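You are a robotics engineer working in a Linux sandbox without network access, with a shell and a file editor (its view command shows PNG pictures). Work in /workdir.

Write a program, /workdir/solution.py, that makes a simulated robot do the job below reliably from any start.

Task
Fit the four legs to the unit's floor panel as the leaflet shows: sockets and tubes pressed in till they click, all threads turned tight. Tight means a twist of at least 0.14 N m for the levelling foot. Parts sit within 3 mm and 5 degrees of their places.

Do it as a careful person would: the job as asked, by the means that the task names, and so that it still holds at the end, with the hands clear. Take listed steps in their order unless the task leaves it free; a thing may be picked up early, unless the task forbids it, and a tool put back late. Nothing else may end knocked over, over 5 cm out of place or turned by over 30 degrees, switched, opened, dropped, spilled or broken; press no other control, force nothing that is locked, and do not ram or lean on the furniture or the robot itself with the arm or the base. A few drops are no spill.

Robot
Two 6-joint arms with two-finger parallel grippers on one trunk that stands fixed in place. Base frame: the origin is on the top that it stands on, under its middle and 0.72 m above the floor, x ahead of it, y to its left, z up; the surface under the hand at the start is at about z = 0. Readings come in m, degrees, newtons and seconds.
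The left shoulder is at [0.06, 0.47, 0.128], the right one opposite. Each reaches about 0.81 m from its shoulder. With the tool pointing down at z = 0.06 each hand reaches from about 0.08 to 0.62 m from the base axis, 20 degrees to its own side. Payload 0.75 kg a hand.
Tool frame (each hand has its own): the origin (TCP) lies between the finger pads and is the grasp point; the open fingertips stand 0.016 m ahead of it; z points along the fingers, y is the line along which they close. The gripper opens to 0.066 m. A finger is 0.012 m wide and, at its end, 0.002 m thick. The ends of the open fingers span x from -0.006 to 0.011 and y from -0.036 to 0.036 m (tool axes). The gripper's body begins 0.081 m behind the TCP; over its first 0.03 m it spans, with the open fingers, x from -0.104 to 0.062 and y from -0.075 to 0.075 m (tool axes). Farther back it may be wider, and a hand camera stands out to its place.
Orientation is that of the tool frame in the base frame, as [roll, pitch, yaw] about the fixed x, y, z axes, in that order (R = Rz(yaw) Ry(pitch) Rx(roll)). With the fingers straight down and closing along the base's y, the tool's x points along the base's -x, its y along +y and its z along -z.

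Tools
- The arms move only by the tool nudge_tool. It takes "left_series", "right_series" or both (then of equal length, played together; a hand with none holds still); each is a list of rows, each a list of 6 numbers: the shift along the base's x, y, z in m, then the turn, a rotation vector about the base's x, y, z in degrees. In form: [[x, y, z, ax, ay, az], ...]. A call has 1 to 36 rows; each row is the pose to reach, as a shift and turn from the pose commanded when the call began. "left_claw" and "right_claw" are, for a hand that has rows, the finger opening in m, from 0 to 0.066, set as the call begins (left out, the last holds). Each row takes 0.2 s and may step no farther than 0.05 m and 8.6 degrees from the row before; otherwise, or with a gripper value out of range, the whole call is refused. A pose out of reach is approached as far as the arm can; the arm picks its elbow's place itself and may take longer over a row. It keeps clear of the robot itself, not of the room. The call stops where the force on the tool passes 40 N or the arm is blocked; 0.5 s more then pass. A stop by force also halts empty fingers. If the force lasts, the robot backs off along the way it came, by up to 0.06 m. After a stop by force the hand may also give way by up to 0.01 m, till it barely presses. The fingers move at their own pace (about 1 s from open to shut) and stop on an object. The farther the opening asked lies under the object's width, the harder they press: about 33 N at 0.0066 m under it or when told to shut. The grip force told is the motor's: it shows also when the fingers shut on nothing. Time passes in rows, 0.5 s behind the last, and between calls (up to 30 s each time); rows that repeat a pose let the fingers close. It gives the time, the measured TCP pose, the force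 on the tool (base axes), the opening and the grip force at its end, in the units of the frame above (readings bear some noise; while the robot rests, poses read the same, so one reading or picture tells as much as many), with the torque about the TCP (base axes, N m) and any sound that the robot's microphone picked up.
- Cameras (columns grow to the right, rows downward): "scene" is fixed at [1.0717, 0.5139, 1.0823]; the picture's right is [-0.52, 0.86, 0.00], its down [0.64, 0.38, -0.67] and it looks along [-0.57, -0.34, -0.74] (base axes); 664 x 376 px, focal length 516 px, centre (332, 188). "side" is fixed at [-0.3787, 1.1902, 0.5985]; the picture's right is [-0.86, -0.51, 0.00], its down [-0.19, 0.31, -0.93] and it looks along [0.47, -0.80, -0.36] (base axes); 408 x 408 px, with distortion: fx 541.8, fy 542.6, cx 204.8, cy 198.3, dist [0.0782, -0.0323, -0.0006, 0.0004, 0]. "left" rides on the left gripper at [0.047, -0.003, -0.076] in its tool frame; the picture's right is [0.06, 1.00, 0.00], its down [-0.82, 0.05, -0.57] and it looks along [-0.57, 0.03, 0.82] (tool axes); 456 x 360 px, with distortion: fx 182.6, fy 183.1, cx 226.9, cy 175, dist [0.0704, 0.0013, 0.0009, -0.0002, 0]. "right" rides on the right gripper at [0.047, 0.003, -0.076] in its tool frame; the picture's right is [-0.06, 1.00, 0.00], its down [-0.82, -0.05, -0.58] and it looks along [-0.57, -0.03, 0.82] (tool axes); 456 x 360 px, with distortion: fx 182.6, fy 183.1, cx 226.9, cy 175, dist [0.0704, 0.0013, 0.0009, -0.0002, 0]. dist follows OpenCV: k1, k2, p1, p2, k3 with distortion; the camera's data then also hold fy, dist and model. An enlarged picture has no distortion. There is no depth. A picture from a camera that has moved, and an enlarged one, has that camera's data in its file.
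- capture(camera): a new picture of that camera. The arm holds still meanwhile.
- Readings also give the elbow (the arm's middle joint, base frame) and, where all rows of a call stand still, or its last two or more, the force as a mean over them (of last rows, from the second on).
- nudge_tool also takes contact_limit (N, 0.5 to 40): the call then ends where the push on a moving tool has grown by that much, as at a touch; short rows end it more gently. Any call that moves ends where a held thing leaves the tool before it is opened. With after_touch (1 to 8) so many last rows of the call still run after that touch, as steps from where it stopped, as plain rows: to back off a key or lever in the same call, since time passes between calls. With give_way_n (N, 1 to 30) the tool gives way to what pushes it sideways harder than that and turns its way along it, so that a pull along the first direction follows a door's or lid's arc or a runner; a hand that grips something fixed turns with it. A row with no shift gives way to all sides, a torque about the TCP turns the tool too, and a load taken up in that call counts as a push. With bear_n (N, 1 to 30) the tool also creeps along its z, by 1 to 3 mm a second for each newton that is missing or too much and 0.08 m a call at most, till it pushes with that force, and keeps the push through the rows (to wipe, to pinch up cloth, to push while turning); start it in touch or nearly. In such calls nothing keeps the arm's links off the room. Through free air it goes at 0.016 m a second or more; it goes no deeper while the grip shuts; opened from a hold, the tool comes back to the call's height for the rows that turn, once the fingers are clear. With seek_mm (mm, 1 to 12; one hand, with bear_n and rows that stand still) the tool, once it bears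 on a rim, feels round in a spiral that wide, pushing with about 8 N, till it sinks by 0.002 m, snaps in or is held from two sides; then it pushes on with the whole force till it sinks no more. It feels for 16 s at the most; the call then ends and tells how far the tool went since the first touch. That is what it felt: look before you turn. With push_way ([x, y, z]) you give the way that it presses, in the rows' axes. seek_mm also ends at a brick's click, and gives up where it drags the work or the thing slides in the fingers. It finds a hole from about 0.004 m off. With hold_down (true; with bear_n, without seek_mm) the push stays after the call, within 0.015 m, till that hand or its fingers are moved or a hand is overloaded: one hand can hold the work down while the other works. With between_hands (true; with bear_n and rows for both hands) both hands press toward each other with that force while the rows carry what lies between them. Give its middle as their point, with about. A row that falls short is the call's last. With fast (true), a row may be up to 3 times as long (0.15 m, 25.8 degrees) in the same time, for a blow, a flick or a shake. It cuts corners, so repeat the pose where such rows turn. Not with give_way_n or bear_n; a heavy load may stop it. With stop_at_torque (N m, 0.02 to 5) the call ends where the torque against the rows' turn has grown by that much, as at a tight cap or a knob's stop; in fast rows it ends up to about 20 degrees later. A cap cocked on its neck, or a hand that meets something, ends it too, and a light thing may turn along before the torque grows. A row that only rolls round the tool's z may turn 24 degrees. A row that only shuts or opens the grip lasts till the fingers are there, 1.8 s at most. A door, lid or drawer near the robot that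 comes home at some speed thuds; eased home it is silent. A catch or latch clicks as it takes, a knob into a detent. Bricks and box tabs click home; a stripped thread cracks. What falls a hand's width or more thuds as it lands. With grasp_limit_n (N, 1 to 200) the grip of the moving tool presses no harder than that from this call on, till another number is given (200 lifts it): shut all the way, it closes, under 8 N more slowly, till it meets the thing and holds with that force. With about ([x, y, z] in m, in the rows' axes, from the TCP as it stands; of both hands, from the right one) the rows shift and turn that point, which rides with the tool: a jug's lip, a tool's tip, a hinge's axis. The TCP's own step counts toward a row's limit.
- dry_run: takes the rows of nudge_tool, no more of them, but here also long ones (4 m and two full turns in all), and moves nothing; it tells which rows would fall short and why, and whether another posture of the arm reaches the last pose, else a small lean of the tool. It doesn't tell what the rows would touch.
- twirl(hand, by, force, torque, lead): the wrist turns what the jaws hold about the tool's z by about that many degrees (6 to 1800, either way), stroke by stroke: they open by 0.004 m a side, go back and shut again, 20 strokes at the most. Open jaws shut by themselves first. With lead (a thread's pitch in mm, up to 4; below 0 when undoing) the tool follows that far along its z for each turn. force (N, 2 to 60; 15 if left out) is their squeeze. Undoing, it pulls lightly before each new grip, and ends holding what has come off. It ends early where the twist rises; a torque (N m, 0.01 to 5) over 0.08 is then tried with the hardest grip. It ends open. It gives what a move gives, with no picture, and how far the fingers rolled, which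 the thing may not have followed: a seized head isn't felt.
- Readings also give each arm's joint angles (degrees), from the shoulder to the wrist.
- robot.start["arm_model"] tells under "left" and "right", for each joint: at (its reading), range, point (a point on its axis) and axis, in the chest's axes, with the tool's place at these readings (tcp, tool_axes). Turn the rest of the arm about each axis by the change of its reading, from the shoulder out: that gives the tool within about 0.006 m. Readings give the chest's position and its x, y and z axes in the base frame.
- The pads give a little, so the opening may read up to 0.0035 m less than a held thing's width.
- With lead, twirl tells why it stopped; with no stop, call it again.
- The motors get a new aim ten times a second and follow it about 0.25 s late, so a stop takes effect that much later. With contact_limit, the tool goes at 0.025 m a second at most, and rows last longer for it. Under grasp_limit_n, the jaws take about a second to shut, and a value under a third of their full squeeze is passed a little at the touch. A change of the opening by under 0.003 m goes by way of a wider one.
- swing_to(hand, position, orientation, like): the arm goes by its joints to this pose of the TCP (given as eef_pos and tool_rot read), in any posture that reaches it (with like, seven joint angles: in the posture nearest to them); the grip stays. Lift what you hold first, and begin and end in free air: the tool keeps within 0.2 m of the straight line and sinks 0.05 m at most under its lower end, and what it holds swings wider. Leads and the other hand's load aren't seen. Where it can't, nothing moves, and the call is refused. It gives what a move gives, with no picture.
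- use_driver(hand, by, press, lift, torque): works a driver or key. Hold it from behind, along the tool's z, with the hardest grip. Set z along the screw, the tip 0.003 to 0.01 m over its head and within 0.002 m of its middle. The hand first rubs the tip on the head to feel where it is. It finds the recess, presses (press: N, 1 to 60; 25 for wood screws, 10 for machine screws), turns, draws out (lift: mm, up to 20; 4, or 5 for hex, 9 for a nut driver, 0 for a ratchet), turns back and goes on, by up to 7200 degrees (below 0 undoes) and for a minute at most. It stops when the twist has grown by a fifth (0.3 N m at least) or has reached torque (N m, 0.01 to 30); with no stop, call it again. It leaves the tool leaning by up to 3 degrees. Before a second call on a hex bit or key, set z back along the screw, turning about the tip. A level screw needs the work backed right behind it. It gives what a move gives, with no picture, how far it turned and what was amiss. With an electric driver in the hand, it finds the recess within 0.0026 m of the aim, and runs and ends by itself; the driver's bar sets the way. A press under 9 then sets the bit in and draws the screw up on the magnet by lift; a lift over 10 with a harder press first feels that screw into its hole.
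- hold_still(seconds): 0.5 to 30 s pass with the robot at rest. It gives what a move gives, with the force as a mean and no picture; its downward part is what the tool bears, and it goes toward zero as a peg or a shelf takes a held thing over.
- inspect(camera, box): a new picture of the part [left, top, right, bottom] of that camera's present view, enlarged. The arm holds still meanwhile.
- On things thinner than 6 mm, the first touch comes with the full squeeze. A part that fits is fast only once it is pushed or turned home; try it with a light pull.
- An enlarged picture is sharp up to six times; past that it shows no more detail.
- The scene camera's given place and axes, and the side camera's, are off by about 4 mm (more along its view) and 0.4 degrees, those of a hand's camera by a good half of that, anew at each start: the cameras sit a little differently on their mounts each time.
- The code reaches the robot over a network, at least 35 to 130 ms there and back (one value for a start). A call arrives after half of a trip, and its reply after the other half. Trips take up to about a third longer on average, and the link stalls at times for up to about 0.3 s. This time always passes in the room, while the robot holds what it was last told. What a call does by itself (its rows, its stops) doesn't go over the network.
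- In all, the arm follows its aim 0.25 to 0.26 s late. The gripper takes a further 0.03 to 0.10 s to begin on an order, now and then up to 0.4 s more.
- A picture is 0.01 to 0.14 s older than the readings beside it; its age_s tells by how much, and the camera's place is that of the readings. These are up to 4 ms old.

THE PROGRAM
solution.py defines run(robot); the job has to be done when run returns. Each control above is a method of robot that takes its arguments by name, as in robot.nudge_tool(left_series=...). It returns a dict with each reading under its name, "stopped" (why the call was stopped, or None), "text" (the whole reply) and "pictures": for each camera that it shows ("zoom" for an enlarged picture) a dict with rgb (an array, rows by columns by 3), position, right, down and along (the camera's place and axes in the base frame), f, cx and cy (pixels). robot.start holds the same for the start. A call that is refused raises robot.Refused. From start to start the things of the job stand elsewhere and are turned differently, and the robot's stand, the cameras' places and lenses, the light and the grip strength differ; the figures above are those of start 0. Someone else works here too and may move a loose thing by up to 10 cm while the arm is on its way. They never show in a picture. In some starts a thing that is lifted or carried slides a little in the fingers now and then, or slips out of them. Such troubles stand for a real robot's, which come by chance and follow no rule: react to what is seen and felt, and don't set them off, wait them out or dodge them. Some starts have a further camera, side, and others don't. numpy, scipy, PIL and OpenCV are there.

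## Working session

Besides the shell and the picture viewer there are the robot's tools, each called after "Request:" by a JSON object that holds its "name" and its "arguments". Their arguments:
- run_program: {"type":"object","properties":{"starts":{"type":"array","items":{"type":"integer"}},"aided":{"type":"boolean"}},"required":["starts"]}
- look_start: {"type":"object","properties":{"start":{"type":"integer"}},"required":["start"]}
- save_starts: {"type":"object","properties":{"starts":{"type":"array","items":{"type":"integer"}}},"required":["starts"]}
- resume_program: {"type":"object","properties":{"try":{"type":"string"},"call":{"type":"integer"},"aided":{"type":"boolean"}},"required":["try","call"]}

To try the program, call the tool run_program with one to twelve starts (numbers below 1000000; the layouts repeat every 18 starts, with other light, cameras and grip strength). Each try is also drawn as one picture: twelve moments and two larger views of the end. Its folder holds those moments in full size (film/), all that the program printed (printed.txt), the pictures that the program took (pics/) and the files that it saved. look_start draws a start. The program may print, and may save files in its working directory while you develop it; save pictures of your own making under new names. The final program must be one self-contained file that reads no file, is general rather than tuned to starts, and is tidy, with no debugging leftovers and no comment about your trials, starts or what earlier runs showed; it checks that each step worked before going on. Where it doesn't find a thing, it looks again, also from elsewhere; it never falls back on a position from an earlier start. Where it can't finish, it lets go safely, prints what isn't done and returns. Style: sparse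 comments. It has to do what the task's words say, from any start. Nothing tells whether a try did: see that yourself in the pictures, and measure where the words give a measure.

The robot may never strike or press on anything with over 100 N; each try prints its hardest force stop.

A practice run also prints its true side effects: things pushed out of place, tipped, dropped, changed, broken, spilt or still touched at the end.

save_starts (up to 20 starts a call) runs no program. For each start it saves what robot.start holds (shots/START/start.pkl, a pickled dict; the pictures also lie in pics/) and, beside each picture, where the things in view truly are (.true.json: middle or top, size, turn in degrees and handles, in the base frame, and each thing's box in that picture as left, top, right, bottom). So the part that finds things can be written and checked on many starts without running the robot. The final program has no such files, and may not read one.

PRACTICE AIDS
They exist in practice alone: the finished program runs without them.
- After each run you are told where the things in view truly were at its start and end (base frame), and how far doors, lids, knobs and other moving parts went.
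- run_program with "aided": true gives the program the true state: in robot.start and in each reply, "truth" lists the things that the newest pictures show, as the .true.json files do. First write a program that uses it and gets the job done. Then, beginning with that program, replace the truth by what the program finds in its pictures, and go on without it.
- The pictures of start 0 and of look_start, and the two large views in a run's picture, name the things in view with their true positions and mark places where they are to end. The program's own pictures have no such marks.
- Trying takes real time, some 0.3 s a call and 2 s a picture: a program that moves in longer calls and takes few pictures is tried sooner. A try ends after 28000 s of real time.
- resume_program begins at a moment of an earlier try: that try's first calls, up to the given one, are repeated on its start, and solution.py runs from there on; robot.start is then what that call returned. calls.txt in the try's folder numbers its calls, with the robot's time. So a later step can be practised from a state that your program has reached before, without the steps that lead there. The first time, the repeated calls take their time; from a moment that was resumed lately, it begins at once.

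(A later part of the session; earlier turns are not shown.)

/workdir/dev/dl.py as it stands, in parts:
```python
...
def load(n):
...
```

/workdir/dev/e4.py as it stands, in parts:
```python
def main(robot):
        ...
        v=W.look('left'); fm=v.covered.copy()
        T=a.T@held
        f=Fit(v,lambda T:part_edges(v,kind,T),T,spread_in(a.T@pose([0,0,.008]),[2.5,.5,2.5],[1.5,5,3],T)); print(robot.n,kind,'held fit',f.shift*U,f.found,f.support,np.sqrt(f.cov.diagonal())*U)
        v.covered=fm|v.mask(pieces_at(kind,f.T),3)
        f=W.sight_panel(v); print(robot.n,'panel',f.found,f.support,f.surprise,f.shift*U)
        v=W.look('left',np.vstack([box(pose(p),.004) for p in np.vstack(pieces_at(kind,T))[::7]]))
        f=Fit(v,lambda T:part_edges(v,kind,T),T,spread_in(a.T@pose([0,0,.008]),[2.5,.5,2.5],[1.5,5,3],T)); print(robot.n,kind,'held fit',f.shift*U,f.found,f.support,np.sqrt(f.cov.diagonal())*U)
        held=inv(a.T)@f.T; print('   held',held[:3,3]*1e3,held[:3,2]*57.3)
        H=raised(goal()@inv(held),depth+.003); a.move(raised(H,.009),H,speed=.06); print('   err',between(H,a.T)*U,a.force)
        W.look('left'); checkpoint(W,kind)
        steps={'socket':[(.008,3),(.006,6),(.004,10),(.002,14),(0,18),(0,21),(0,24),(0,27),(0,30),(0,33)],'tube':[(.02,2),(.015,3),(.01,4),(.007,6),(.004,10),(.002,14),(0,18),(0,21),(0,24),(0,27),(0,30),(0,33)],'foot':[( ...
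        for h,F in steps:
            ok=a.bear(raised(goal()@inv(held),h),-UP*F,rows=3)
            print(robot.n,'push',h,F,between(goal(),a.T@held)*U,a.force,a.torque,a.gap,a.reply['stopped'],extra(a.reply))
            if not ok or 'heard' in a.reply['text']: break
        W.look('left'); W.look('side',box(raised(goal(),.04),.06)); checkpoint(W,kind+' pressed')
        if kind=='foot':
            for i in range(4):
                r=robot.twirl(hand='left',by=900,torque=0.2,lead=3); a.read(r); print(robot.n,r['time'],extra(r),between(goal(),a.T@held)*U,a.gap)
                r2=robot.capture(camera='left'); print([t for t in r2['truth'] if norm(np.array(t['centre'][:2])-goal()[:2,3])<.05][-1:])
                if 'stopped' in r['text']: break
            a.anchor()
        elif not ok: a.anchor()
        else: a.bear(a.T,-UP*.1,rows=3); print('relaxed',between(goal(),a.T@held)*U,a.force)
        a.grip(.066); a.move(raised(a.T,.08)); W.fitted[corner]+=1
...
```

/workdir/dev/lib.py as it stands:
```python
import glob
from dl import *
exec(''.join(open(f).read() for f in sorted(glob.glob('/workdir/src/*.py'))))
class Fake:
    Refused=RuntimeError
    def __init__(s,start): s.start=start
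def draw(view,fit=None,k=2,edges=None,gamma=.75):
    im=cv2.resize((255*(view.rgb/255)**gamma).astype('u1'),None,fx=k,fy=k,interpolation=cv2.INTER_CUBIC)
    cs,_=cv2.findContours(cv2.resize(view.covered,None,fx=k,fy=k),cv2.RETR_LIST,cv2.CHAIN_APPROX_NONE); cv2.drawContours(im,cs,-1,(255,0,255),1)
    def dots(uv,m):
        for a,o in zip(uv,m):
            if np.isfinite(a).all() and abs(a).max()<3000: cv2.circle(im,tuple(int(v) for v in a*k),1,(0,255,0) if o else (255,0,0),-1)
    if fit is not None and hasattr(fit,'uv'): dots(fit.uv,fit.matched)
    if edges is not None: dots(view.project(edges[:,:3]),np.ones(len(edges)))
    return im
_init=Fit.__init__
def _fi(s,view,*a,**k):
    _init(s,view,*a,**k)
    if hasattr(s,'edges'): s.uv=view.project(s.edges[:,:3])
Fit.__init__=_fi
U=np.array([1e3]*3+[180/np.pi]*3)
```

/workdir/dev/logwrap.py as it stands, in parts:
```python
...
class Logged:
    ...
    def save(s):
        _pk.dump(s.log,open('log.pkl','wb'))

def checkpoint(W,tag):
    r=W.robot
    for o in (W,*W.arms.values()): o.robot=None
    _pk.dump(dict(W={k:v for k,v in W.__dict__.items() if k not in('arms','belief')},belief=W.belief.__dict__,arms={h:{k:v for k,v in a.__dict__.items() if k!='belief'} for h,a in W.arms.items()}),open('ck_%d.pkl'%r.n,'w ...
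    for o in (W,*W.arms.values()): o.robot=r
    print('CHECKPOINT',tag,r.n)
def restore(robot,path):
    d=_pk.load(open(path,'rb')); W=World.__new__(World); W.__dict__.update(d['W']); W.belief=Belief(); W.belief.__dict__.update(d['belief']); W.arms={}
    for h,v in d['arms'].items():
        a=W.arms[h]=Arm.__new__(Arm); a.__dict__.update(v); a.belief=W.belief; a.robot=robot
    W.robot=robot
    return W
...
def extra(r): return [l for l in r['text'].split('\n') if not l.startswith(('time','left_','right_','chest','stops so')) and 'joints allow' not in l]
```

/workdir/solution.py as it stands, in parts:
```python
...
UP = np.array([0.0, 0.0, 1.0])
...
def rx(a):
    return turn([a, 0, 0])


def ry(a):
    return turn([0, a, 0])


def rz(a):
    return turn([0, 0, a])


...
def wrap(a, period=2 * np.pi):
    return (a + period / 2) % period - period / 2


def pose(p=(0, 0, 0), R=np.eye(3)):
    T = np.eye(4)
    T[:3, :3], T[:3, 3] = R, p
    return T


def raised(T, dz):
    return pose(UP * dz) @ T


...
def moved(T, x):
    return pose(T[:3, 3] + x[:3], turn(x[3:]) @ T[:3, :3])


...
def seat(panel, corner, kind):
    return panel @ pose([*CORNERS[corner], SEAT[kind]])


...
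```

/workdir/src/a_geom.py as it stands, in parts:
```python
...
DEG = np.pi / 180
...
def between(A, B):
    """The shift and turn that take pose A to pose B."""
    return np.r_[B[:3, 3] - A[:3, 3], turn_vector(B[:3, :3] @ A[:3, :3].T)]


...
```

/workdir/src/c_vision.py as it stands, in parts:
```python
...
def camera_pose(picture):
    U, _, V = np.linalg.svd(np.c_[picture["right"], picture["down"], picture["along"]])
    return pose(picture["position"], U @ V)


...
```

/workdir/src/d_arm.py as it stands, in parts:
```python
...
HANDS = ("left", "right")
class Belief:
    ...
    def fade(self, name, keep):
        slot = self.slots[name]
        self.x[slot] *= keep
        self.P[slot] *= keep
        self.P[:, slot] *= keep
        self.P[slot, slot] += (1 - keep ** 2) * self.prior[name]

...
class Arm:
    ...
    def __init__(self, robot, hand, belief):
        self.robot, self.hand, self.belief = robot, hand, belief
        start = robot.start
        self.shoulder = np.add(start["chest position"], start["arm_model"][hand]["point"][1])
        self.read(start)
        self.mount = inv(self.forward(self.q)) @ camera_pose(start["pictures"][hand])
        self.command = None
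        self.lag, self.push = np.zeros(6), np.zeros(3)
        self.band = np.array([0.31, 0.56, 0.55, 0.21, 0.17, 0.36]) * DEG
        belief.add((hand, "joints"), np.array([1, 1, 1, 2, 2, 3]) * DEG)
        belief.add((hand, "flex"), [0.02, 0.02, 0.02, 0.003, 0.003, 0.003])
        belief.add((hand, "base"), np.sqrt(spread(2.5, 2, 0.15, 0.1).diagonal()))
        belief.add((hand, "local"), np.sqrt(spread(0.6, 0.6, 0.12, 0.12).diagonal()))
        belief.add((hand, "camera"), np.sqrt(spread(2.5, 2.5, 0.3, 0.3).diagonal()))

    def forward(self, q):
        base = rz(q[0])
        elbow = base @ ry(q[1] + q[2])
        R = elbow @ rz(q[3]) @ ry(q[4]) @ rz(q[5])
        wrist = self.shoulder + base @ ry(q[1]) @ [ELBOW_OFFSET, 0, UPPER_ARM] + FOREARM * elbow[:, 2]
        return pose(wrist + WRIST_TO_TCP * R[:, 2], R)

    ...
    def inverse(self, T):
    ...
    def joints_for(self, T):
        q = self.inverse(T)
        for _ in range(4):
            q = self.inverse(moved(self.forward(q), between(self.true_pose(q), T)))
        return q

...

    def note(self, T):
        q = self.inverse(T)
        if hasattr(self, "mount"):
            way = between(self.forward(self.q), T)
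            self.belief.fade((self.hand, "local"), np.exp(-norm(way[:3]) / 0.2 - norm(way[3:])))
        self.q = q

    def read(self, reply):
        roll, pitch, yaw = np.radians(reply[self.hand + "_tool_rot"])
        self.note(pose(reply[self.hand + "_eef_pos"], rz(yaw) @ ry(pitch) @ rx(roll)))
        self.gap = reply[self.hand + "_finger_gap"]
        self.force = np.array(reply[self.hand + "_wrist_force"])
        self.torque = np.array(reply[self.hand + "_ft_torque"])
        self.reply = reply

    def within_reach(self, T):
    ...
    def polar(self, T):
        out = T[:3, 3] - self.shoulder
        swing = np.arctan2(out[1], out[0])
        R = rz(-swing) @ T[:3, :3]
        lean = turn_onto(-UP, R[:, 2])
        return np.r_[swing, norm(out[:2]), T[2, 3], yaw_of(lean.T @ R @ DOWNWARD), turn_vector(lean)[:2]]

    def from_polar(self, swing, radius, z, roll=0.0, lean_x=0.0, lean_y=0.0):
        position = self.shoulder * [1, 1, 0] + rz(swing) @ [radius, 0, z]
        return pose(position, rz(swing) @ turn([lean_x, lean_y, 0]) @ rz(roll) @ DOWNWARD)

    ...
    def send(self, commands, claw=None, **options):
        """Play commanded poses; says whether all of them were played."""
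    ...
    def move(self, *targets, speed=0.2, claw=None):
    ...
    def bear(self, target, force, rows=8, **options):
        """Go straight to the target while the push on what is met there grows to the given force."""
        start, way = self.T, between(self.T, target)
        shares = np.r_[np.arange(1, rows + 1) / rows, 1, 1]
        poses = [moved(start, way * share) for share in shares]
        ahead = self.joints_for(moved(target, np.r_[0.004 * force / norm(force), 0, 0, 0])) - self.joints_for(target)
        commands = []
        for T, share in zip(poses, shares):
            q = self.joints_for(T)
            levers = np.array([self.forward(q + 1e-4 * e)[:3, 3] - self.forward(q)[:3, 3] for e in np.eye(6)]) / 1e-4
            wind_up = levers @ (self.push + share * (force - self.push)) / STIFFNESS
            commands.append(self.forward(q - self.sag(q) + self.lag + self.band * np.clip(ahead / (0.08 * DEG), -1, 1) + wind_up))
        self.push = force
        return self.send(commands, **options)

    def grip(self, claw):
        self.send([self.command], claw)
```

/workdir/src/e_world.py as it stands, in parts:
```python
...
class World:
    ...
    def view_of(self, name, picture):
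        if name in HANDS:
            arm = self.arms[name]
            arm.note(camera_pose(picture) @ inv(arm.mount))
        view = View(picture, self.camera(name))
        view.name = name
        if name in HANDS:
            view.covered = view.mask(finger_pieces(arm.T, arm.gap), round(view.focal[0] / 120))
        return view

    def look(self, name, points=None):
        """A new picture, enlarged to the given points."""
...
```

View /tmp/f.png

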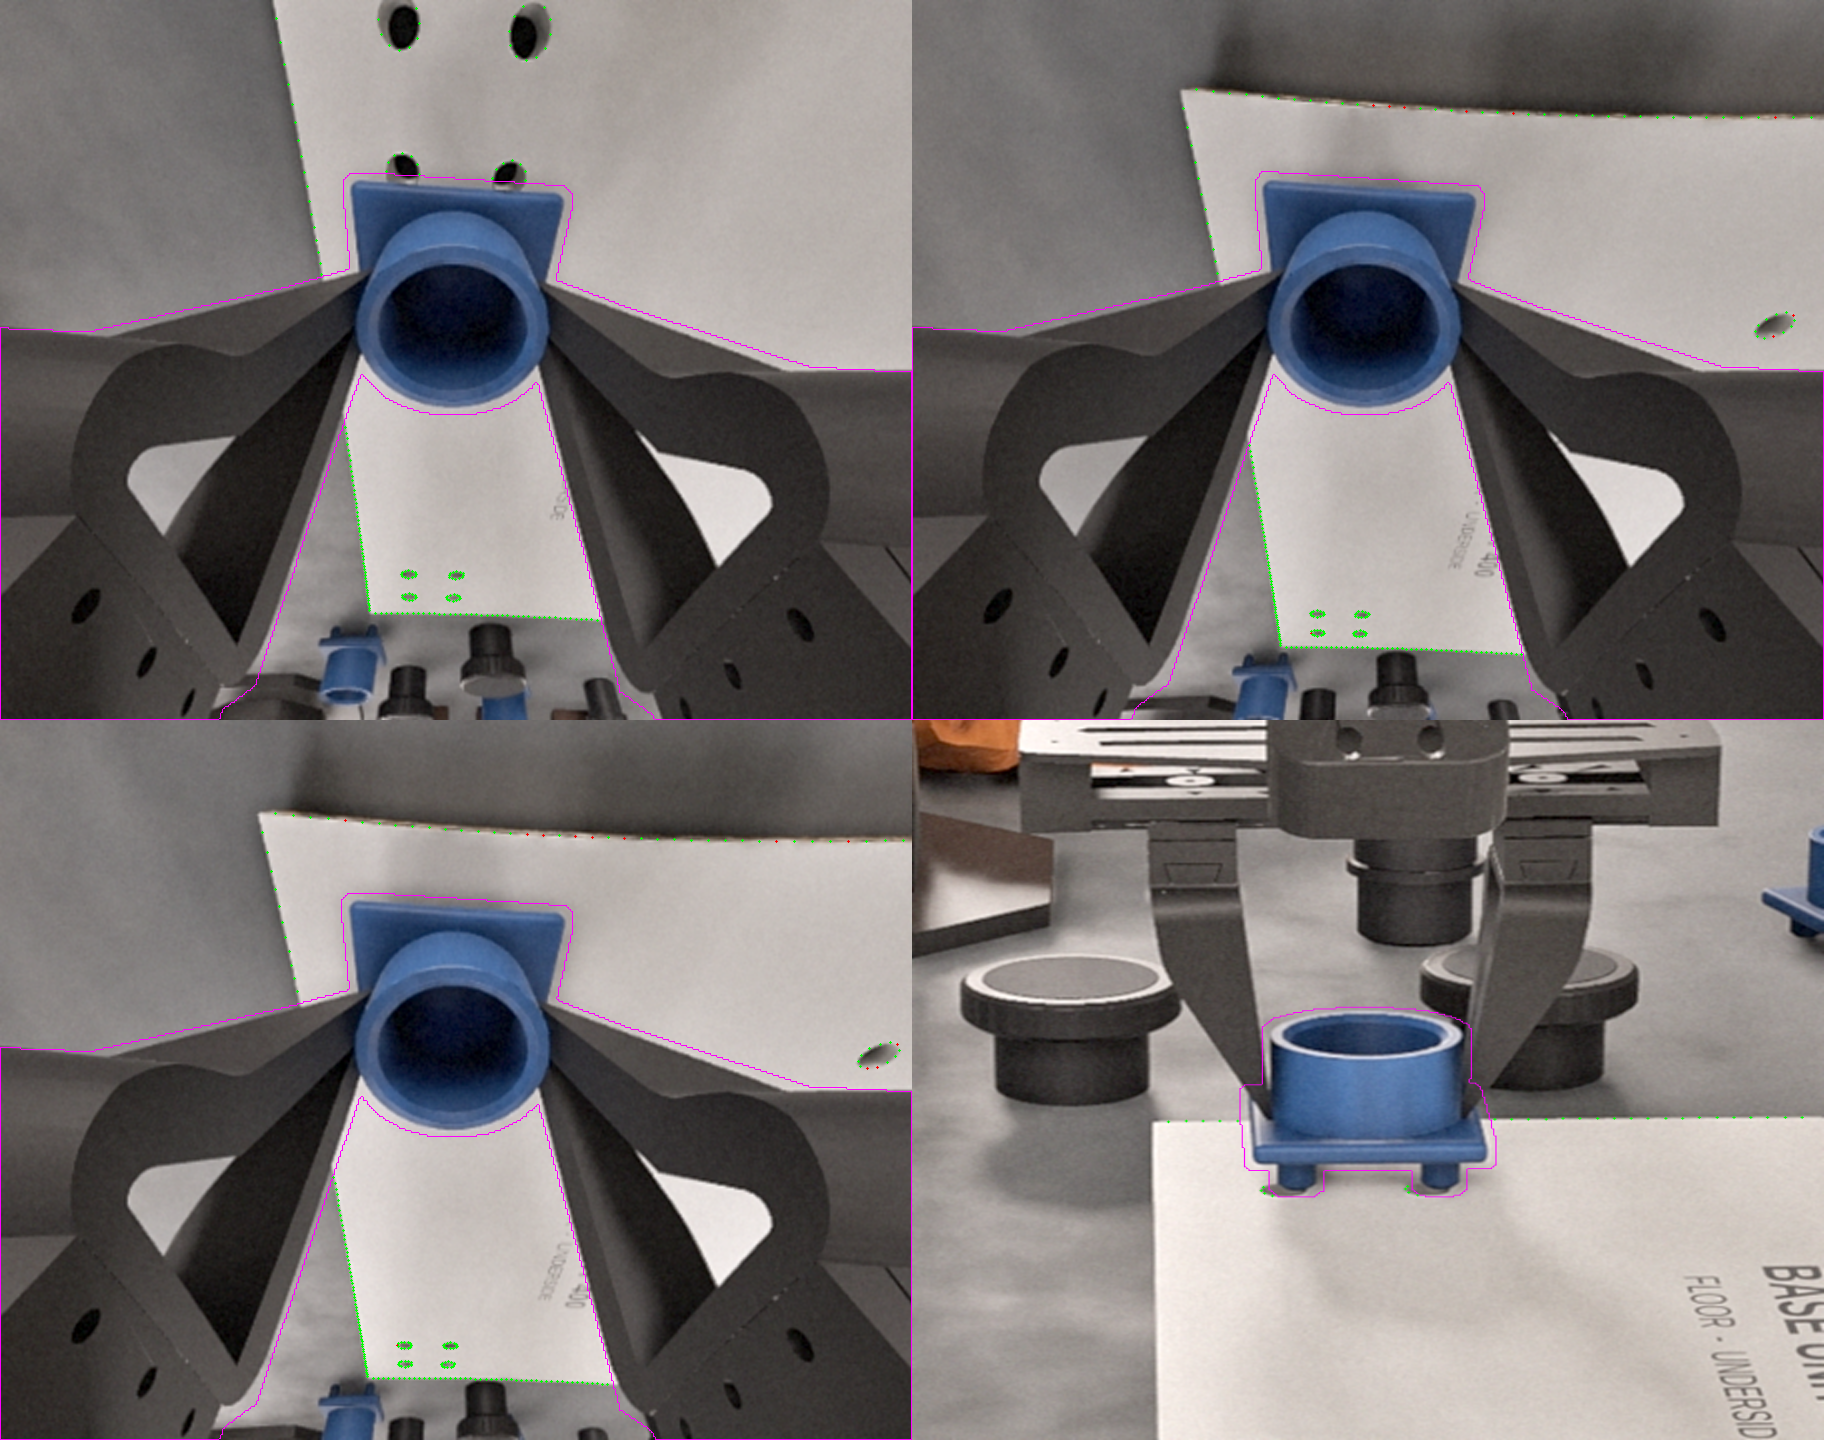

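```bash
cd /workdir/dev && cat > cmp.py <<'E'
from lib import *
import sys
L=load(int(sys.argv[1])); W=World(Fake(L[0][2])); a=W.arms['left']
for i,(name,kw,r) in enumerate(L[:int(sys.argv[2])]):
    if name in("nudge_tool",'swing_to'): a.read(r); q=a.q; T=a.T; t=r['time']; ja=r['left_joint angles']
    if name in('capture','inspect') and kw['camera']=='left':
        p=list(r['pictures'].values())[0]
        a.note(camera_pose(p)@inv(a.mount)); print(i,(a.q-q)/DEG,between(T,a.T)*U,p['age_s'],ja)
E
python3 cmp.py 6 70; python3 -c "
from lib import *
L=load(6)
for i in (15,18,20,25): print(L[i][2]['left_eef_pos'],L[i][2]['left_tool_rot'],L[i][2]['left_joint angles'])
for i in (16,19,26): print({k:v for k,v in L[i][2]['pictures']['left'].items() if k in('position','right','down','along')})
"
```

```text
5 [ 0.047 -0.025  0.123 -0.045  0.035  0.09 ] [ 0.032  0.663 -0.454  0.115  0.077 -0.038] 0.13 [75.0, 15.1, 0.0, 80.7, 1.2, 83.9, 64.7]
7 [ 0.361  0.302 -0.454  0.091  0.377  0.425] [ 2.612  1.483  0.201  0.215  0.094 -0.082] 0.129 [44.5, 9.9, 0.0, 86.8, 1.1, 83.3, -65.5]
9 [ 0.287  0.011 -0.036 -0.055  0.176  0.265] [1.371 1.222 0.108 0.1   0.118 0.034] 0.136 [61.1, 10.2, 0.0, 98.2, 1.6, 71.7, 0.9]
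12 [ 0.254  0.227 -0.278  0.073  0.243  0.231] [ 1.373  1.387 -0.198  0.138  0.14  -0.017] 0.123 [26.8, 9.4, 0.0, 109.3, 1.4, 61.3, -44.3]
16 [ 0.284  0.015 -0.042  0.029  0.204  0.302] [ 1.753  1.354  0.085  0.166  0.052 -0.035] 0.12 [64.8, 18.1, 0.0, 98.0, 1.2, 63.9, -25.4]
17 [ 0.285  0.029 -0.04   0.029  0.2    0.298] [ 1.751  1.367 -0.024  0.176  0.057 -0.03 ] 0.131 [64.8, 18.1, 0.0, 98.0, 1.2, 63.9, -25.4]
19 [ 0.334  0.035 -0.064 -0.003  0.21   0.303] [1.78  1.373 0.057 0.151 0.087 0.029] 0.137 [61.7, 12.8, 0.0, 107.6, 1.4, 59.6, -28.7]
26 [ 0.377  0.044 -0.168 -0.019  0.348  0.403] [ 2.056  1.342  0.457  0.182  0.12  -0.022] 0.114 [61.8, 13.2, 0.0, 108.2, 1.2, 58.4, -28.6]
31 [ 0.387  0.042 -0.102 -0.078  0.273  0.457] [ 1.835  1.468  0.237  0.142  0.167 -0.053] 0.132 [61.6, 7.2, 0.0, 100.0, 1.2, 73.1, -28.8]
34 [ 0.053  0.148 -0.194  0.046  0.128  0.048] [ 0.553  0.468 -0.182  0.059  0.071 -0.009] 0.11 [11.3, 19.7, 0.0, 84.1, 1.6, 76.2, -0.7]
38 [ 0.274  0.013 -0.021 -0.099  0.164  0.263] [1.272 1.183 0.015 0.089 0.155 0.04 ] 0.118 [62.1, 15.4, 0.0, 93.3, 1.1, 71.4, 0.3]
39 [ 0.243  0.108 -0.019 -0.105  0.201  0.252] [ 0.969  1.227 -0.692  0.205  0.224  0.021] 0.126 [62.1, 15.4, 0.0, 93.3, 1.1, 71.4, 0.3]
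41 [ 0.322 -0.006 -0.056 -0.063  0.209  0.383] [ 1.526  1.271  0.312  0.091  0.117 -0.044] 0.122 [61.5, 8.9, 0.0, 103.0, 1.9, 67.8, -2.0]
45 [ 0.272  0.042 -0.081 -0.027  0.252  0.331] [ 1.339  1.214  0.085  0.174  0.109 -0.055] 0.137 [61.7, 8.7, 0.0, 103.3, 1.5, 65.5, -1.9]
50 [ 0.248 -0.002 -0.098 -0.064  0.271  0.296] [ 1.038  1.147  0.511  0.117  0.126 -0.046] 0.117 [61.7, 4.9, 0.0, 92.9, 1.5, 80.3, -1.8]
53 [ 0.479  0.007  0.038 -0.075  0.091  0.5  ] [ 1.308  1.32  -0.182  0.077  0.12   0.02 ] 0.114 [61.5, -12.3, 0.0, 136.7, 1.3, 56.2, -0.3]
57 [ 0.194 -0.024  0.101 -0.038 -0.023  0.2  ] [ 0.963  0.959 -0.342  0.025  0.054 -0.   ] 0.106 [59.9, 13.3, 0.0, 84.6, 1.4, 81.2, 16.4]
58 [ 0.194 -0.025  0.12  -0.034 -0.048  0.191] [ 0.976  0.959 -0.436  0.021  0.048  0.009] 0.134 [59.9, 13.3, 0.0, 84.6, 1.4, 81.2, 16.4]
60 [ 0.17  -0.041  0.007 -0.052  0.11   0.205] [ 0.647  0.827  0.251  0.035  0.08  -0.027] 0.137 [61.3, 6.8, 0.0, 95.9, 1.9, 77.7, 18.5]
64 [ 0.179 -0.072  0.043 -0.013  0.136  0.147] [0.687 1.151 0.282 0.081 0.064 0.032] 0.128 [61.3, 7.8, 0.0, 97.5, 1.9, 75.8, 18.5]
67 [ -0.38   -0.219   1.75    0.359  -1.804 -10.384] [-2.28   1.5   -7.383  0.278 -0.448  9.952] 0.119 [61.3, 7.8, 0.0, 97.5, 1.9, 75.8, 18.5]
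[0.2356, 0.089, 0.0634] [-179.0, 0.5, 90.4] [64.8, 18.1, 0.0, 98.0, 1.2, 63.9, -25.4]
[0.2382, 0.1301, 0.0561] [-179.0, 0.7, 90.3] [61.7, 12.8, 0.0, 107.6, 1.4, 59.6, -28.7]
[0.2377, 0.1316, 0.0508] [-178.9, 0.3, 90.3] [61.7, 13.2, 0.0, 108.0, 1.3, 59.0, -28.7]
[0.2379, 0.1307, 0.05] [-179.2, 0.6, 90.3] [61.8, 13.2, 0.0, 108.2, 1.2, 58.4, -28.6]
{'position': array([0.235, 0.137, 0.138]), 'right': array([ 0.998,  0.067, -0.017]), 'down': array([ 0.064, -0.812,  0.58 ]), 'along': array([ 0.025, -0.579, -0.815])}
{'position': array([0.238, 0.178, 0.131]), 'right': array([ 0.998,  0.066, -0.017]), 'down': array([ 0.064, -0.81 ,  0.583]), 'along': array([ 0.025, -0.582, -0.813])}
{'position': array([0.238, 0.178, 0.125]), 'right': array([ 0.998,  0.065, -0.014]), 'down': array([ 0.061, -0.812,  0.581]), 'along': array([ 0.026, -0.58 , -0.814])}
```

```bash
cd /workdir && python3 - <<'E'
p='src/d_arm.py'; s=open(p).read()
a=s.index("    def note(self, T):"); b=s.index("        self.gap = reply")
s=s[:a]+'''    def read(self, reply):
        roll, pitch, yaw = np.radians(reply[self.hand + "_tool_rot"])
        T = pose(reply[self.hand + "_eef_pos"], rz(yaw) @ ry(pitch) @ rx(roll))
        if self.q is not None:
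            way = between(self.forward(self.q), T)
            self.belief.fade((self.hand, "local"), np.exp(-norm(way[:3]) / 0.2 - norm(way[3:])))
        self.q = self.inverse(T)
'''+s[b:]
s=s.replace("        self.read(start)\n","        self.q = None\n        self.read(start)\n")
s=s.replace("self.joints_for(moved(target, np.r_[0.004 * force / norm(force), 0, 0, 0])) - self.joints_for(target)","self.joints_for(moved(target, np.r_[0.001 * force / norm(force), 0, 0, 0])) - self.q")
open(p,'w').write(s)
p='src/e_world.py'; s=open(p).read()
s=s.replace('''        if name in HANDS:
            arm = self.arms[name]
            arm.note(camera_pose(picture) @ inv(arm.mount))
''','').replace('''        if name in HANDS:
            view.covered''','''        if name in HANDS:
            arm = self.arms[name]
            view.covered''')
open(p,'w').write(s)
p='dev/e4.py'; s=open(p).read()
s=s.replace("a.move(raised(H,.009),H,speed=.06);","a.move(raised(H,.007),speed=.1); print('   err',between(raised(H,.007),a.T)*U,a.force); a.move(H,speed=.06);")
s=s.replace("W.look('left'); W.look('side',box(raised(goal(),.04),.06)); checkpoint(W,kind+' pressed')","W.look('left'); W.look('side',box(raised(goal(),.04),.06)); checkpoint(W,kind+' pressed')\n        if not ok: return")
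open(p,'w').write(s)
E
cat src/*.py dev/logwrap.py dev/e4.py > solution.py; python3 -c "import solution"
```

```text
(no output)
```

Request:
{"name": "run_program", "arguments": {"starts": [17], "aided": true}}

```text
start 17: the program crashed; ended at 341 s after 79 calls; force stops 0; side effects: none; picture: runs/007_start17/film.png
truly, at the start (base frame, m): unit floor panel middle [0.315, -0.01, 0.009], turned -90.0 degrees; leg socket middle [0.387, 0.296, 0.02], turned -161.0 degrees; leg tube middle [0.496, 0.375, 0.045], turned -131.0 degrees; levelling foot middle [0.17, 0.256, 0.018], turned -18.0 degrees; leg socket middle [0.313, -0.364, 0.02], turned -73.0 degrees; leg tube middle [0.457, -0.284, 0.045], turned -69.0 degrees; levelling foot middle [0.216, -0.374, 0.018], turned -76.0 degrees; leg socket middle [0.395, 0.403, 0.02], turned 108.0 degrees; leg tube middle [0.265, 0.417, 0.045], turned 60.0 degrees; levelling foot middle [0.285, 0.267, 0.018], turned 47.0 degrees; leg socket middle [0.17, -0.281, 0.02], turned 94.0 degrees; leg tube middle [0.42, -0.387, 0.045], turned -111.0 degrees; levelling foot middle [0.291, -0.274, 0.018], turned 40.0 degrees; leaflet middle [0.616, -0.062, 0.092], turned -91.0 degrees; spoon rest middle [0.327, -0.488, 0.025], turned 0.0 degrees; spoon rest middle [0.419, -0.488, 0.025], turned 0.0 degrees
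truly, at the end (base frame, m): unit floor panel middle [0.314, -0.01, 0.009], turned -90.0 degrees; leg socket middle [0.233, 0.128, 0.03], turned -180.0 degrees; leg tube middle [0.232, 0.126, 0.071], turned 178.0 degrees; levelling foot middle [0.23, 0.124, 0.122], turned -153.0 degrees; leg socket middle [0.313, -0.364, 0.02], turned -73.0 degrees; leg tube middle [0.457, -0.284, 0.045], turned -69.0 degrees; levelling foot middle [0.216, -0.374, 0.018], turned -76.0 degrees; leg socket middle [0.395, 0.403, 0.02], turned 108.0 degrees; leg tube middle [0.265, 0.417, 0.045], turned 60.0 degrees; levelling foot middle [0.285, 0.267, 0.018], turned 47.0 degrees; leg socket middle [0.17, -0.281, 0.02], turned 94.0 degrees; leg tube middle [0.42, -0.387, 0.045], turned -111.0 degrees; levelling foot middle [0.291, -0.274, 0.018], turned 40.0 degrees; spoon rest middle [0.327, -0.488, 0.025], turned 0.0 degrees; spoon rest middle [0.235, -0.488, 0.025], turned 0.0 degrees; cross divider middle [0.315, -0.56, 0.027], turned 0.0 degrees
 -0.24]
closed 0.0535 27.7 [-1.22  0.03 -0.7   0.29  0.05 -0.24] [] 78.1
59 foot held fit [-1.41 -0.26 -0.21  0.58  0.97 -0.19] 134 1.0 [0.23 0.23 0.17 0.45 0.44 1.27]
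59 panel 475 0.9082217973231358 1.025788577030421 [ 0.08  0.2   0.12 -0.11  0.   -0.03]
60 foot held fit [-1.92 -0.39  0.32  1.02  1.17  0.56] 136 0.9927007299270073 [0.15 0.15 0.11 0.28 0.28 0.86]
   held [ 2.48 -0.28 33.09] [ -1.29   0.2  -57.29]
   err [ 0.49  0.04  0.73 -0.    0.01 -0.04] [ 4.3 -6.9  1.3]
   err [ 0.47  0.33  0.03  0.06 -0.05 -0.08] [-0.1 -0.5  2.2]
CHECKPOINT foot 63
64 push 0.017 2 [-1.24  0.59 13.41  0.27  0.31 -0.01] [-0.9  2.4  0.2] [-0.12 -0.04 -0.06] 0.0535 None []
65 push 0.014 3 [-1.07  0.42 13.31 -0.02  0.17 -0.03] [ 2.3 -6.   2.9] [0.08 0.18 0.05] 0.0535 None []
66 push 0.012 4 [-0.42 -0.38 13.11 -0.16 -0.11 -0.13] [ 0.  -0.6 12.4] [0.08 0.21 0.  ] 0.0535 None []
CHECKPOINT foot pressed 68
69 149.0 ['fingers rolled: 133.0', 'strokes: 5'] [  0.6   -5.6   -6.25  -3.61  -1.27 165.86] 0.0659
[{'name': 'levelling foot', 'centre': [0.234, 0.128, 0.124], 'size': [0.055, 0.055, 0.036], 'yaw': -132.0, 'tilt': 1, 'foot_top_z': [0.105, 0.142]}]
71 210.2 ['fingers rolled: 162.0', 'strokes: 4'] [  0.61  -7.4  -15.59  -3.97  -3.15 164.88] 0.0659
[{'name': 'levelling foot', 'centre': [0.234, 0.126, 0.123], 'size': [0.055, 0.055, 0.036], 'yaw': 69.0, 'tilt': 2, 'foot_top_z': [0.104, 0.142]}]
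73 275.1 ['fingers rolled: 221.0', 'strokes: 4'] [ -0.88  -6.52 -22.85  -3.95  -5.06 163.77] 0.0656
[{'name': 'levelling foot', 'centre': [0.233, 0.124, 0.122], 'size': [0.055, 0.055, 0.036], 'yaw': -151.0, 'tilt': 3, 'foot_top_z': [0.101, 0.142]}]
75 337.6 ['fingers rolled: 3.0', 'strokes: 3'] [ -1.75  -3.64 -39.18  -3.53  -5.81 163.48] 0.0656
[{'name': 'levelling foot', 'centre': [0.23, 0.124, 0.122], 'size': [0.055, 0.055, 0.036], 'yaw': -153.0, 'tilt': 3, 'foot_top_z': [0.102, 0.142]}]
Traceback (most recent call last):
  File "solution.py", line 756, in run
    try: main(robot)
         ~~~~^^^^^^^
  File "solution.py", line 751, in main
    a.grip(.066); a.move(raised(a.T,.08)); W.fitted[corner]+=1
                  ~~~~~~^^^^^^^^^^^^^^^^^
  File "solution.py", line 573, in move
    raise Blocked(self.reply["stopped"] or "out of reach")
<run_path>.Blocked: out of reach
```

```bash
cd /workdir && cut -c1-240 runs/007_start17/printed.txt | head -60
```

```text
cal 222 1.1526103136821453
cal 375 1.773182874525013
cal 318 0.4778521854804487
12 socket table fit [-0.76 -0.43  0.12  0.01  0.02  0.22] 287 0.9761904761904762
at grasp [-0.57  0.44 -0.05 -0.06 -0.02 -0.06]
closed 0.0418 27.3 [-1.07  0.03 -0.35  0.03  0.01  0.04] [] 22.2
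16 socket held fit [-0.99 -0.2  -0.59 -0.02 -0.2   0.26] 204 1.0 [0.1  0.07 0.09 0.17 0.21 0.18]
16 panel 192 1.0 0.4531620489619793 [ 0.05 -0.19 -0.06  0.03 -0.06 -0.02]
17 socket held fit [-1.1   0.04 -0.21 -0.2  -0.21  0.29] 213 1.0 [0.06 0.05 0.05 0.11 0.12 0.11]
   held [ 1.51 -0.04 34.37] [  0.2   -0.25 -57.3 ]
   err [ 0.26 -0.92 -0.71 -0.12 -0.04 -0.07] [ 4.2 -7.5 -1.4]
   err [-0.07  0.66 -0.21 -0.03 -0.13  0.1 ] [ 1.  -1.   2.9]
CHECKPOINT socket 20
21 push 0.008 3 [-0.07  1.15  8.88  0.17 -0.03 -0.01] [-1.2  0.3  8.1] [0.21 0.05 0.2 ] 0.0418 None []
22 push 0.006 6 [-0.01  1.24  5.98  0.16 -0.02  0.18] [-1.2  0.3  9.9] [ 0.01 -0.08  0.26] 0.0418 None []
23 push 0.004 10 [-0.13  1.08  4.67  0.06 -0.02  0.17] [-0.5 -0.7 15.2] [0.2  0.01 0.21] 0.0418 None []
24 push 0.002 14 [-0.05  0.98 -0.03  0.26 -0.01 -0.14] [ 1.2 -1.5 16.5] [0.15 0.06 0.07] 0.0418 None ['heard: snap']
CHECKPOINT socket pressed 26
relaxed [-0.05  0.88 -0.03  0.26 -0.01 -0.14] [ 0.6 -1.3  4.1]
[{'name': 'leg socket', 'centre': [0.235, 0.13, 0.029], 'size': [0.052, 0.052, 0.04], 'yaw': 180.0, 'tilt': 1, 'foot_top_z': [0.008, 0.049]}]
33 tube table fit [-1.04 -0.23  0.32 -0.15  0.05  0.94] 211 0.9055793991416309
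at grasp [-0.61  0.05  0.32  0.23 -0.14 -0.11]
closed 0.0335 28.2 [-1.43 -0.14 -1.2   0.08  0.1  -0.01] [] 49.8
37 tube held fit [-0.46 -0.22 -0.55 -0.05 -0.15  0.01] 132 0.9361702127659575 [0.09 0.09 0.05 0.07 0.07 2.21]
37 panel 385 0.9897172236503856 0.6934085809560725 [-0.17  0.09 -0.01 -0.01  0.1  -0.02]
38 tube held fit [-0.55 -0.23 -0.53 -0.06 -0.27  1.45] 111 0.7872340425531915 [0.06 0.06 0.03 0.04 0.04 1.61]
   held [ 0.68 -0.15 46.36] [  0.24   0.08 -57.3 ]
   err [-0.83 -0.56 -0.22  0.06 -0.23 -0.03] [ 2.5 -7.1  0.1]
   err [ 0.42 -0.65 -0.26 -0.16  0.02 -0.16] [ 0.2 -2.1  2.9]
CHECKPOINT tube 41
42 push 0.02 2 [-0.17  0.83 17.67  0.63 -0.03 -0.09] [ 1.7 -0.3  3.1] [ 0.05  0.13 -0.06] 0.0335 None []
43 push 0.015 3 [-0.56  0.99 14.84  0.33  0.17 -0.2 ] [-0.1 -1.2  2.7] [0.12 0.   0.11] 0.0335 None []
44 push 0.01 4 [-0.68  1.01  7.43  0.5   0.27 -0.03] [ 1.9 -0.9  2.7] [ 0.1   0.04 -0.08] 0.0335 None []
45 push 0.007 6 [-0.29  1.26  5.73  0.45  0.14 -0.04] [ 3.7 -6.5  1. ] [0.02 0.07 0.  ] 0.0335 None []
46 push 0.004 10 [-0.31  0.76  0.72  0.35  0.1   0.04] [-1.   0.6  9. ] [-0.2  -0.18  0.03] 0.0335 None ['heard: snap']
CHECKPOINT tube pressed 48
relaxed [-0.31  0.76  0.72  0.35  0.1   0.04] [ 1.  -1.5  3.8]
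[{'name': 'leg tube', 'centre': [0.235, 0.131, 0.07], 'size': [0.039, 0.039, 0.09], 'yaw': 177.0, 'tilt': 1, 'foot_top_z': [0.024, 0.115]}]
55 foot table fit [-0.21 -0.26  0.25  0.09  0.01  0.15] 161 0.8655913978494624
at grasp [-0.93 -0.26 -0.51  0.16  0.09 -0.24]
closed 0.0535 27.7 [-1.22  0.03 -0.7   0.29  0.05 -0.24] [] 78.1
59 foot held fit [-1.41 -0.26 -0.21  0.58  0.97 -0.19] 134 1.0 [0.23 0.23 0.17 0.45 0.44 1.27]
59 panel 475 0.9082217973231358 1.025788577030421 [ 0.08  0.2   0.12 -0.11  0.   -0.03]
60 foot held fit [-1.92 -0.39  0.32  1.02  1.17  0.56] 136 0.9927007299270073 [0.15 0.15 0.11 0.28 0.28 0.86]
   held [ 2.48 -0.28 33.09] [ -1.29   0.2  -57.29]
   err [ 0.49  0.04  0.73 -0.    0.01 -0.04] [ 4.3 -6.9  1.3]
   err [ 0.47  0.33  0.03  0.06 -0.05 -0.08] [-0.1 -0.5  2.2]
CHECKPOINT foot 63
64 push 0.017 2 [-1.24  0.59 13.41  0.27  0.31 -0.01] [-0.9  2.4  0.2] [-0.12 -0.04 -0.06] 0.0535 None []
65 push 0.014 3 [-1.07  0.42 13.31 -0.02  0.17 -0.03] [ 2.3 -6.   2.9] [0.08 0.18 0.05] 0.0535 None []
66 push 0.012 4 [-0.42 -0.38 13.11 -0.16 -0.11 -0.13] [ 0.  -0.6 12.4] [0.08 0.21 0.  ] 0.0535 None []
CHECKPOINT foot pressed 68
69 149.0 ['fingers rolled: 133.0', 'strokes: 5'] [  0.6   -5.6   -6.25  -3.61  -1.27 165.86] 0.0659
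[{'name': 'levelling foot', 'centre': [0.234, 0.128, 0.124], 'size': [0.055, 0.055, 0.036], 'yaw': -132.0, 'tilt': 1, 'foot_top_z': [0.105, 0.142]}]
71 210.2 ['fingers rolled: 162.0', 'strokes: 4'] [  0.61  -7.4  -15.59  -3.97  -3.15 164.88] 0.0659
[{'name': 'levelling foot', 'centre': [0.234, 0.126, 0.123], 'size': [0.055, 0.055, 0.036], 'yaw': 69.0, 'tilt': 2, 'foot_top_z': [0.104, 0.142]}]
73 275.1 ['fingers rolled: 221.0', 'strokes: 4'] [ -0.88  -6.52 -22.85  -3.95  -5.06 163.77] 0.0656
[{'name': 'levelling foot', 'centre': [0.233, 0.124, 0.122], 'size': [0.055, 0.055, 0.036], 'yaw': -151.0, 'tilt': 3, 'foot_top_z': [0.101, 0.142]}]
75 337.6 ['fingers rolled: 3.0', 'strokes: 3'] [ -1.75  -3.64 -39.18  -3.53  -5.81 163.48] 0.0656
[{'name': 'levelling foot', 'centre': [0.23, 0.124, 0.122], 'size': [0.055, 0.055, 0.036], 'yaw': -153.0, 'tilt': 3, 'foot_top_z': [0.102, 0.142]}]
```

```bash
cd /workdir && python3 - <<'E'
p='src/d_arm.py'; s=open(p).read()
s=s.replace('''    def grip(self, claw):
        self.send([self.command], claw)''','''    def roll(self, angle, step, claw=None, wait=0, **options):
        """Turn the last joint alone, after some rows of waiting for the fingers."""
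        n = int(abs(angle) / step) + 1
        axis = self.command[:3, 2]
        rows = [[0, 0, 0, *(axis * angle / DEG * max(0, i) / n)] for i in range(1 - wait, n + 1)]
        if claw is not None:
            options[self.hand + "_claw"] = claw
        self.read(self.robot.nudge_tool(**{self.hand + "_series": rows}, **options))
        self.command = self.command @ pose(R=rz(angle))
        return not self.reply["stopped"]

    def grip(self, claw, **options):
        self.send([self.command], claw, **options)''')
open(p,'w').write(s)
E
cat > dev/e5.py <<'E'
def main(robot):
    W=restore(robot,'/workdir/runs/007_start17/ck_63.pkl'); robot.n=63
    a=W.arms['left']; corner=2
    goal=lambda:seat(W.panel,corner,'foot')
    def show(tag,pic=False):
        print(robot.n,tag,a.reply['time'],(a.T[:3,3]-goal()[:3,3])*1e3,a.T[:2,2]/DEG,'q5 %.1f cmd-q %.2f'%(a.q[5]/DEG,wrap(a.inverse(a.command)[5]-a.q[5])/DEG),a.force,a.torque,a.gap,a.reply['left_finger_force'],extra(a.reply))
        if pic:
            r=robot.capture(camera='left'); print('    ',[(t['centre'],t['yaw'],t['tilt']) for t in r['truth'] if norm(np.array(t['centre'][:2])-goal()[:2,3])<.05])
    a.bear(raised(a.T,-.0095),-UP*1,rows=5); show('set')
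    a.grip(.066); show('open',1)
    z=a.T[2,3]
    sw,rad=a.polar(goal())[:2]
    a.move(a.from_polar(sw,rad,z+.004,150*DEG)); show('round')
    a.move(a.from_polar(sw,rad,z,150*DEG),speed=.03); show('centre'); print([l for l in a.reply['text'].split('\n') if 'joints allow' in l])
    for k in range(8):
        a.grip(0,grasp_limit_n=12); show('shut')
        q=a.q[5]
        ok=a.roll(300*DEG,15*DEG,stop_at_torque=.15); show('turn',1)
        if not ok: break
        a.roll(-300*DEG,23*DEG,claw=.066,wait=3); show('back')
        z-=.0025
        a.move(a.from_polar(sw,rad,z,150*DEG),speed=.03); show('centre')
        checkpoint(W,'stroke')
    checkpoint(W,'stopped')
    a.read(robot.hold_still(seconds=1)); show('still')
    a.grip(0); show('zero row')
    a.roll(0,1*DEG,wait=4); show('zero rows')
def run(robot):
    robot=Logged(robot)
    try: main(robot)
    finally: robot.save()
E
cat src/*.py dev/logwrap.py dev/e5.py > solution.py; python3 -c "import solution"; sed -n 60,66p runs/007_start17/calls.txt
```

```text
60 81.5 s inspect
61 83.0 s nudge_tool
62 84.3 s nudge_tool
63 84.4 s capture
64 86.3 s nudge_tool
65 88.0 s nudge_tool
66 89.7 s nudge_tool
```

Request:
{"name": "resume_program", "arguments": {"try": "007_start17", "call": 63, "aided": true}}

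```text
start 17: the program ran to its end; ended at 163 s after 31 calls; force stops 0; side effects: leg foot0 is still touched; picture: runs/008_start17/film.png
truly, at the start (base frame, m): unit floor panel middle [0.315, -0.01, 0.009], turned -90.0 degrees; leg socket middle [0.387, 0.296, 0.02], turned -161.0 degrees; leg tube middle [0.496, 0.375, 0.045], turned -131.0 degrees; levelling foot middle [0.17, 0.256, 0.018], turned -18.0 degrees; leg socket middle [0.313, -0.364, 0.02], turned -73.0 degrees; leg tube middle [0.457, -0.284, 0.045], turned -69.0 degrees; levelling foot middle [0.216, -0.374, 0.018], turned -76.0 degrees; leg socket middle [0.395, 0.403, 0.02], turned 108.0 degrees; leg tube middle [0.265, 0.417, 0.045], turned 60.0 degrees; levelling foot middle [0.285, 0.267, 0.018], turned 47.0 degrees; leg socket middle [0.17, -0.281, 0.02], turned 94.0 degrees; leg tube middle [0.42, -0.387, 0.045], turned -111.0 degrees; levelling foot middle [0.291, -0.274, 0.018], turned 40.0 degrees; leaflet middle [0.616, -0.062, 0.092], turned -91.0 degrees; spoon rest middle [0.327, -0.488, 0.025], turned 0.0 degrees; spoon rest middle [0.419, -0.488, 0.025], turned 0.0 degrees
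truly, at the end (base frame, m): unit floor panel middle [0.316, -0.01, 0.009], turned -90.0 degrees; leg socket middle [0.236, 0.131, 0.03], turned 180.0 degrees; leg tube middle [0.236, 0.13, 0.071], turned 177.0 degrees; levelling foot middle [0.235, 0.129, 0.114], turned 0.0 degrees; leg socket middle [0.313, -0.364, 0.02], turned -73.0 degrees; leg tube middle [0.457, -0.284, 0.045], turned -69.0 degrees; levelling foot middle [0.216, -0.374, 0.018], turned -76.0 degrees; leg socket middle [0.395, 0.403, 0.02], turned 108.0 degrees; leg tube middle [0.265, 0.417, 0.045], turned 60.0 degrees; levelling foot middle [0.285, 0.267, 0.018], turned 47.0 degrees; leg socket middle [0.17, -0.281, 0.02], turned 94.0 degrees; leg tube middle [0.42, -0.387, 0.045], turned -111.0 degrees; levelling foot middle [0.291, -0.274, 0.018], turned 40.0 degrees; spoon rest middle [0.327, -0.488, 0.025], turned 0.0 degrees; spoon rest middle [0.235, -0.488, 0.025], turned 0.0 degrees; cross divider middle [0.315, -0.56, 0.027], turned 0.0 degrees
q5 149.9 cmd-q 0.51 [ 0.2 -2.2 -0.2] [-0.1  -0.17  0.1 ] 0.0535 10.7 []
     [([0.233, 0.13, 0.029], -180.0, 1), ([0.232, 0.131, 0.07], 178.0, 1), ([0.232, 0.131, 0.12], 121.0, 1)]
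77 back 121.0 [-1.46  0.49 44.17] [ 0.1  -0.19] q5 -149.1 cmd-q -0.47 [ 0.6 -1.6 -1.5] [ 0.05  0.07 -0.08] 0.0659 0.2 []
78 centre 122.2 [ 0.02 -1.73 40.78] [0.13 0.2 ] q5 -149.5 cmd-q 0.09 [-3.7  5.8 -0.9] [-0.05  0.02 -0.05] 0.0659 0.0 []
CHECKPOINT stroke 78
79 shut 123.9 [ 0.1  -2.91 40.64] [-0.19 -0.08] q5 -149.5 cmd-q 0.02 [-4.4  6.6  0. ] [-0.16 -0.15  0.11] 0.0532 10.7 []
80 turn 128.7 [ 2.02 -1.42 40.06] [0.04 0.23] q5 149.9 cmd-q 0.66 [ 0.  -1.4  1.2] [ 0.26 -0.11  0.05] 0.0532 10.9 []
     [([0.236, 0.131, 0.03], 180.0, 1), ([0.235, 0.131, 0.071], 177.0, 1), ([0.234, 0.13, 0.119], -179.0, 1)]
82 back 133.3 [ 2.   -2.02 40.05] [0.   0.03] q5 -148.4 cmd-q -1.01 [-1.6  2.6 -0.9] [-0.04 -0.11 -0.09] 0.0659 0.1 []
83 centre 134.6 [ 0.43  0.29 39.66] [-0.08  0.12] q5 -149.3 cmd-q -0.08 [ 4.2 -7.  -0.1] [0.15 0.02 0.08] 0.0659 0.1 []
CHECKPOINT stroke 83
84 shut 136.2 [-0.36  0.49 39.87] [0.02 0.21] q5 -149.3 cmd-q -0.08 [ 4.2 -5.1  0.5] [ 0.12 -0.04 -0.02] 0.0537 10.7 []
85 turn 144.3 [-1.16  1.78 38.59] [0.2  0.12] q5 150.0 cmd-q 0.64 [ 3.9 -5.6  1.1] [ 0.3  -0.02  0.15] 0.0537 10.1 []
     [([0.236, 0.131, 0.03], 180.0, 1), ([0.235, 0.131, 0.071], 177.0, 1), ([0.234, 0.132, 0.116], -118.0, 1)]
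87 back 149.5 [-1.57  1.28 38.88] [0.1  0.02] q5 -148.4 cmd-q -0.90 [ 1.7 -2.8 -0.5] [-0.1  -0.09 -0.09] 0.0659 0.1 []
88 centre 150.8 [ 0.6  -0.21 36.85] [-0.01 -0.29] q5 -149.0 cmd-q -0.28 [-4.3  5.4 -0.6] [-0.03 -0.1  -0.09] 0.0659 0.0 []
CHECKPOINT stroke 88
89 shut 152.2 [ 0.4  -0.21 36.65] [-0.1  -0.09] q5 -149.3 cmd-q -0.04 [-1.9  2.8  0. ] [-0.04  0.14 -0.05] 0.054 10.9 []
90 turn 158.6 [ 3.9   1.09 34.95] [-0.05  0.1 ] q5 90.8 cmd-q 59.91 [0.1 1.7 0.1] [-0.12 -0.04 -0.31] 0.054 10.0 ['stopped in row 18 (left hand): the torque grew by the amount asked; the commanded pose is now the measured one']
     [([0.236, 0.131, 0.03], 180.0, 1), ([0.236, 0.13, 0.071], 177.0, 1), ([0.235, 0.129, 0.114], 0.0, 1)]
CHECKPOINT stopped 91
92 still 160.5 [ 3.91  1.18 34.97] [0.13 0.18] q5 90.1 cmd-q 60.57 [0.1 1.9 0.1] [-0.15 -0.06 -0.24] 0.0535 11.3 []
93 zero row 161.3 [ 3.91  1.08 34.97] [0.13 0.18] q5 90.1 cmd-q 60.58 [ 0.4  0.5 -0.1] [-0.2  -0.05 -0.23] 0.0535 10.4 []
94 zero rows 163.0 [ 3.81  1.08 34.97] [0.08 0.27] q5 90.1 cmd-q 60.59 [0.8 1.2 0.1] [-0.17 -0.05 -0.18] 0.0535 10.5 []
```

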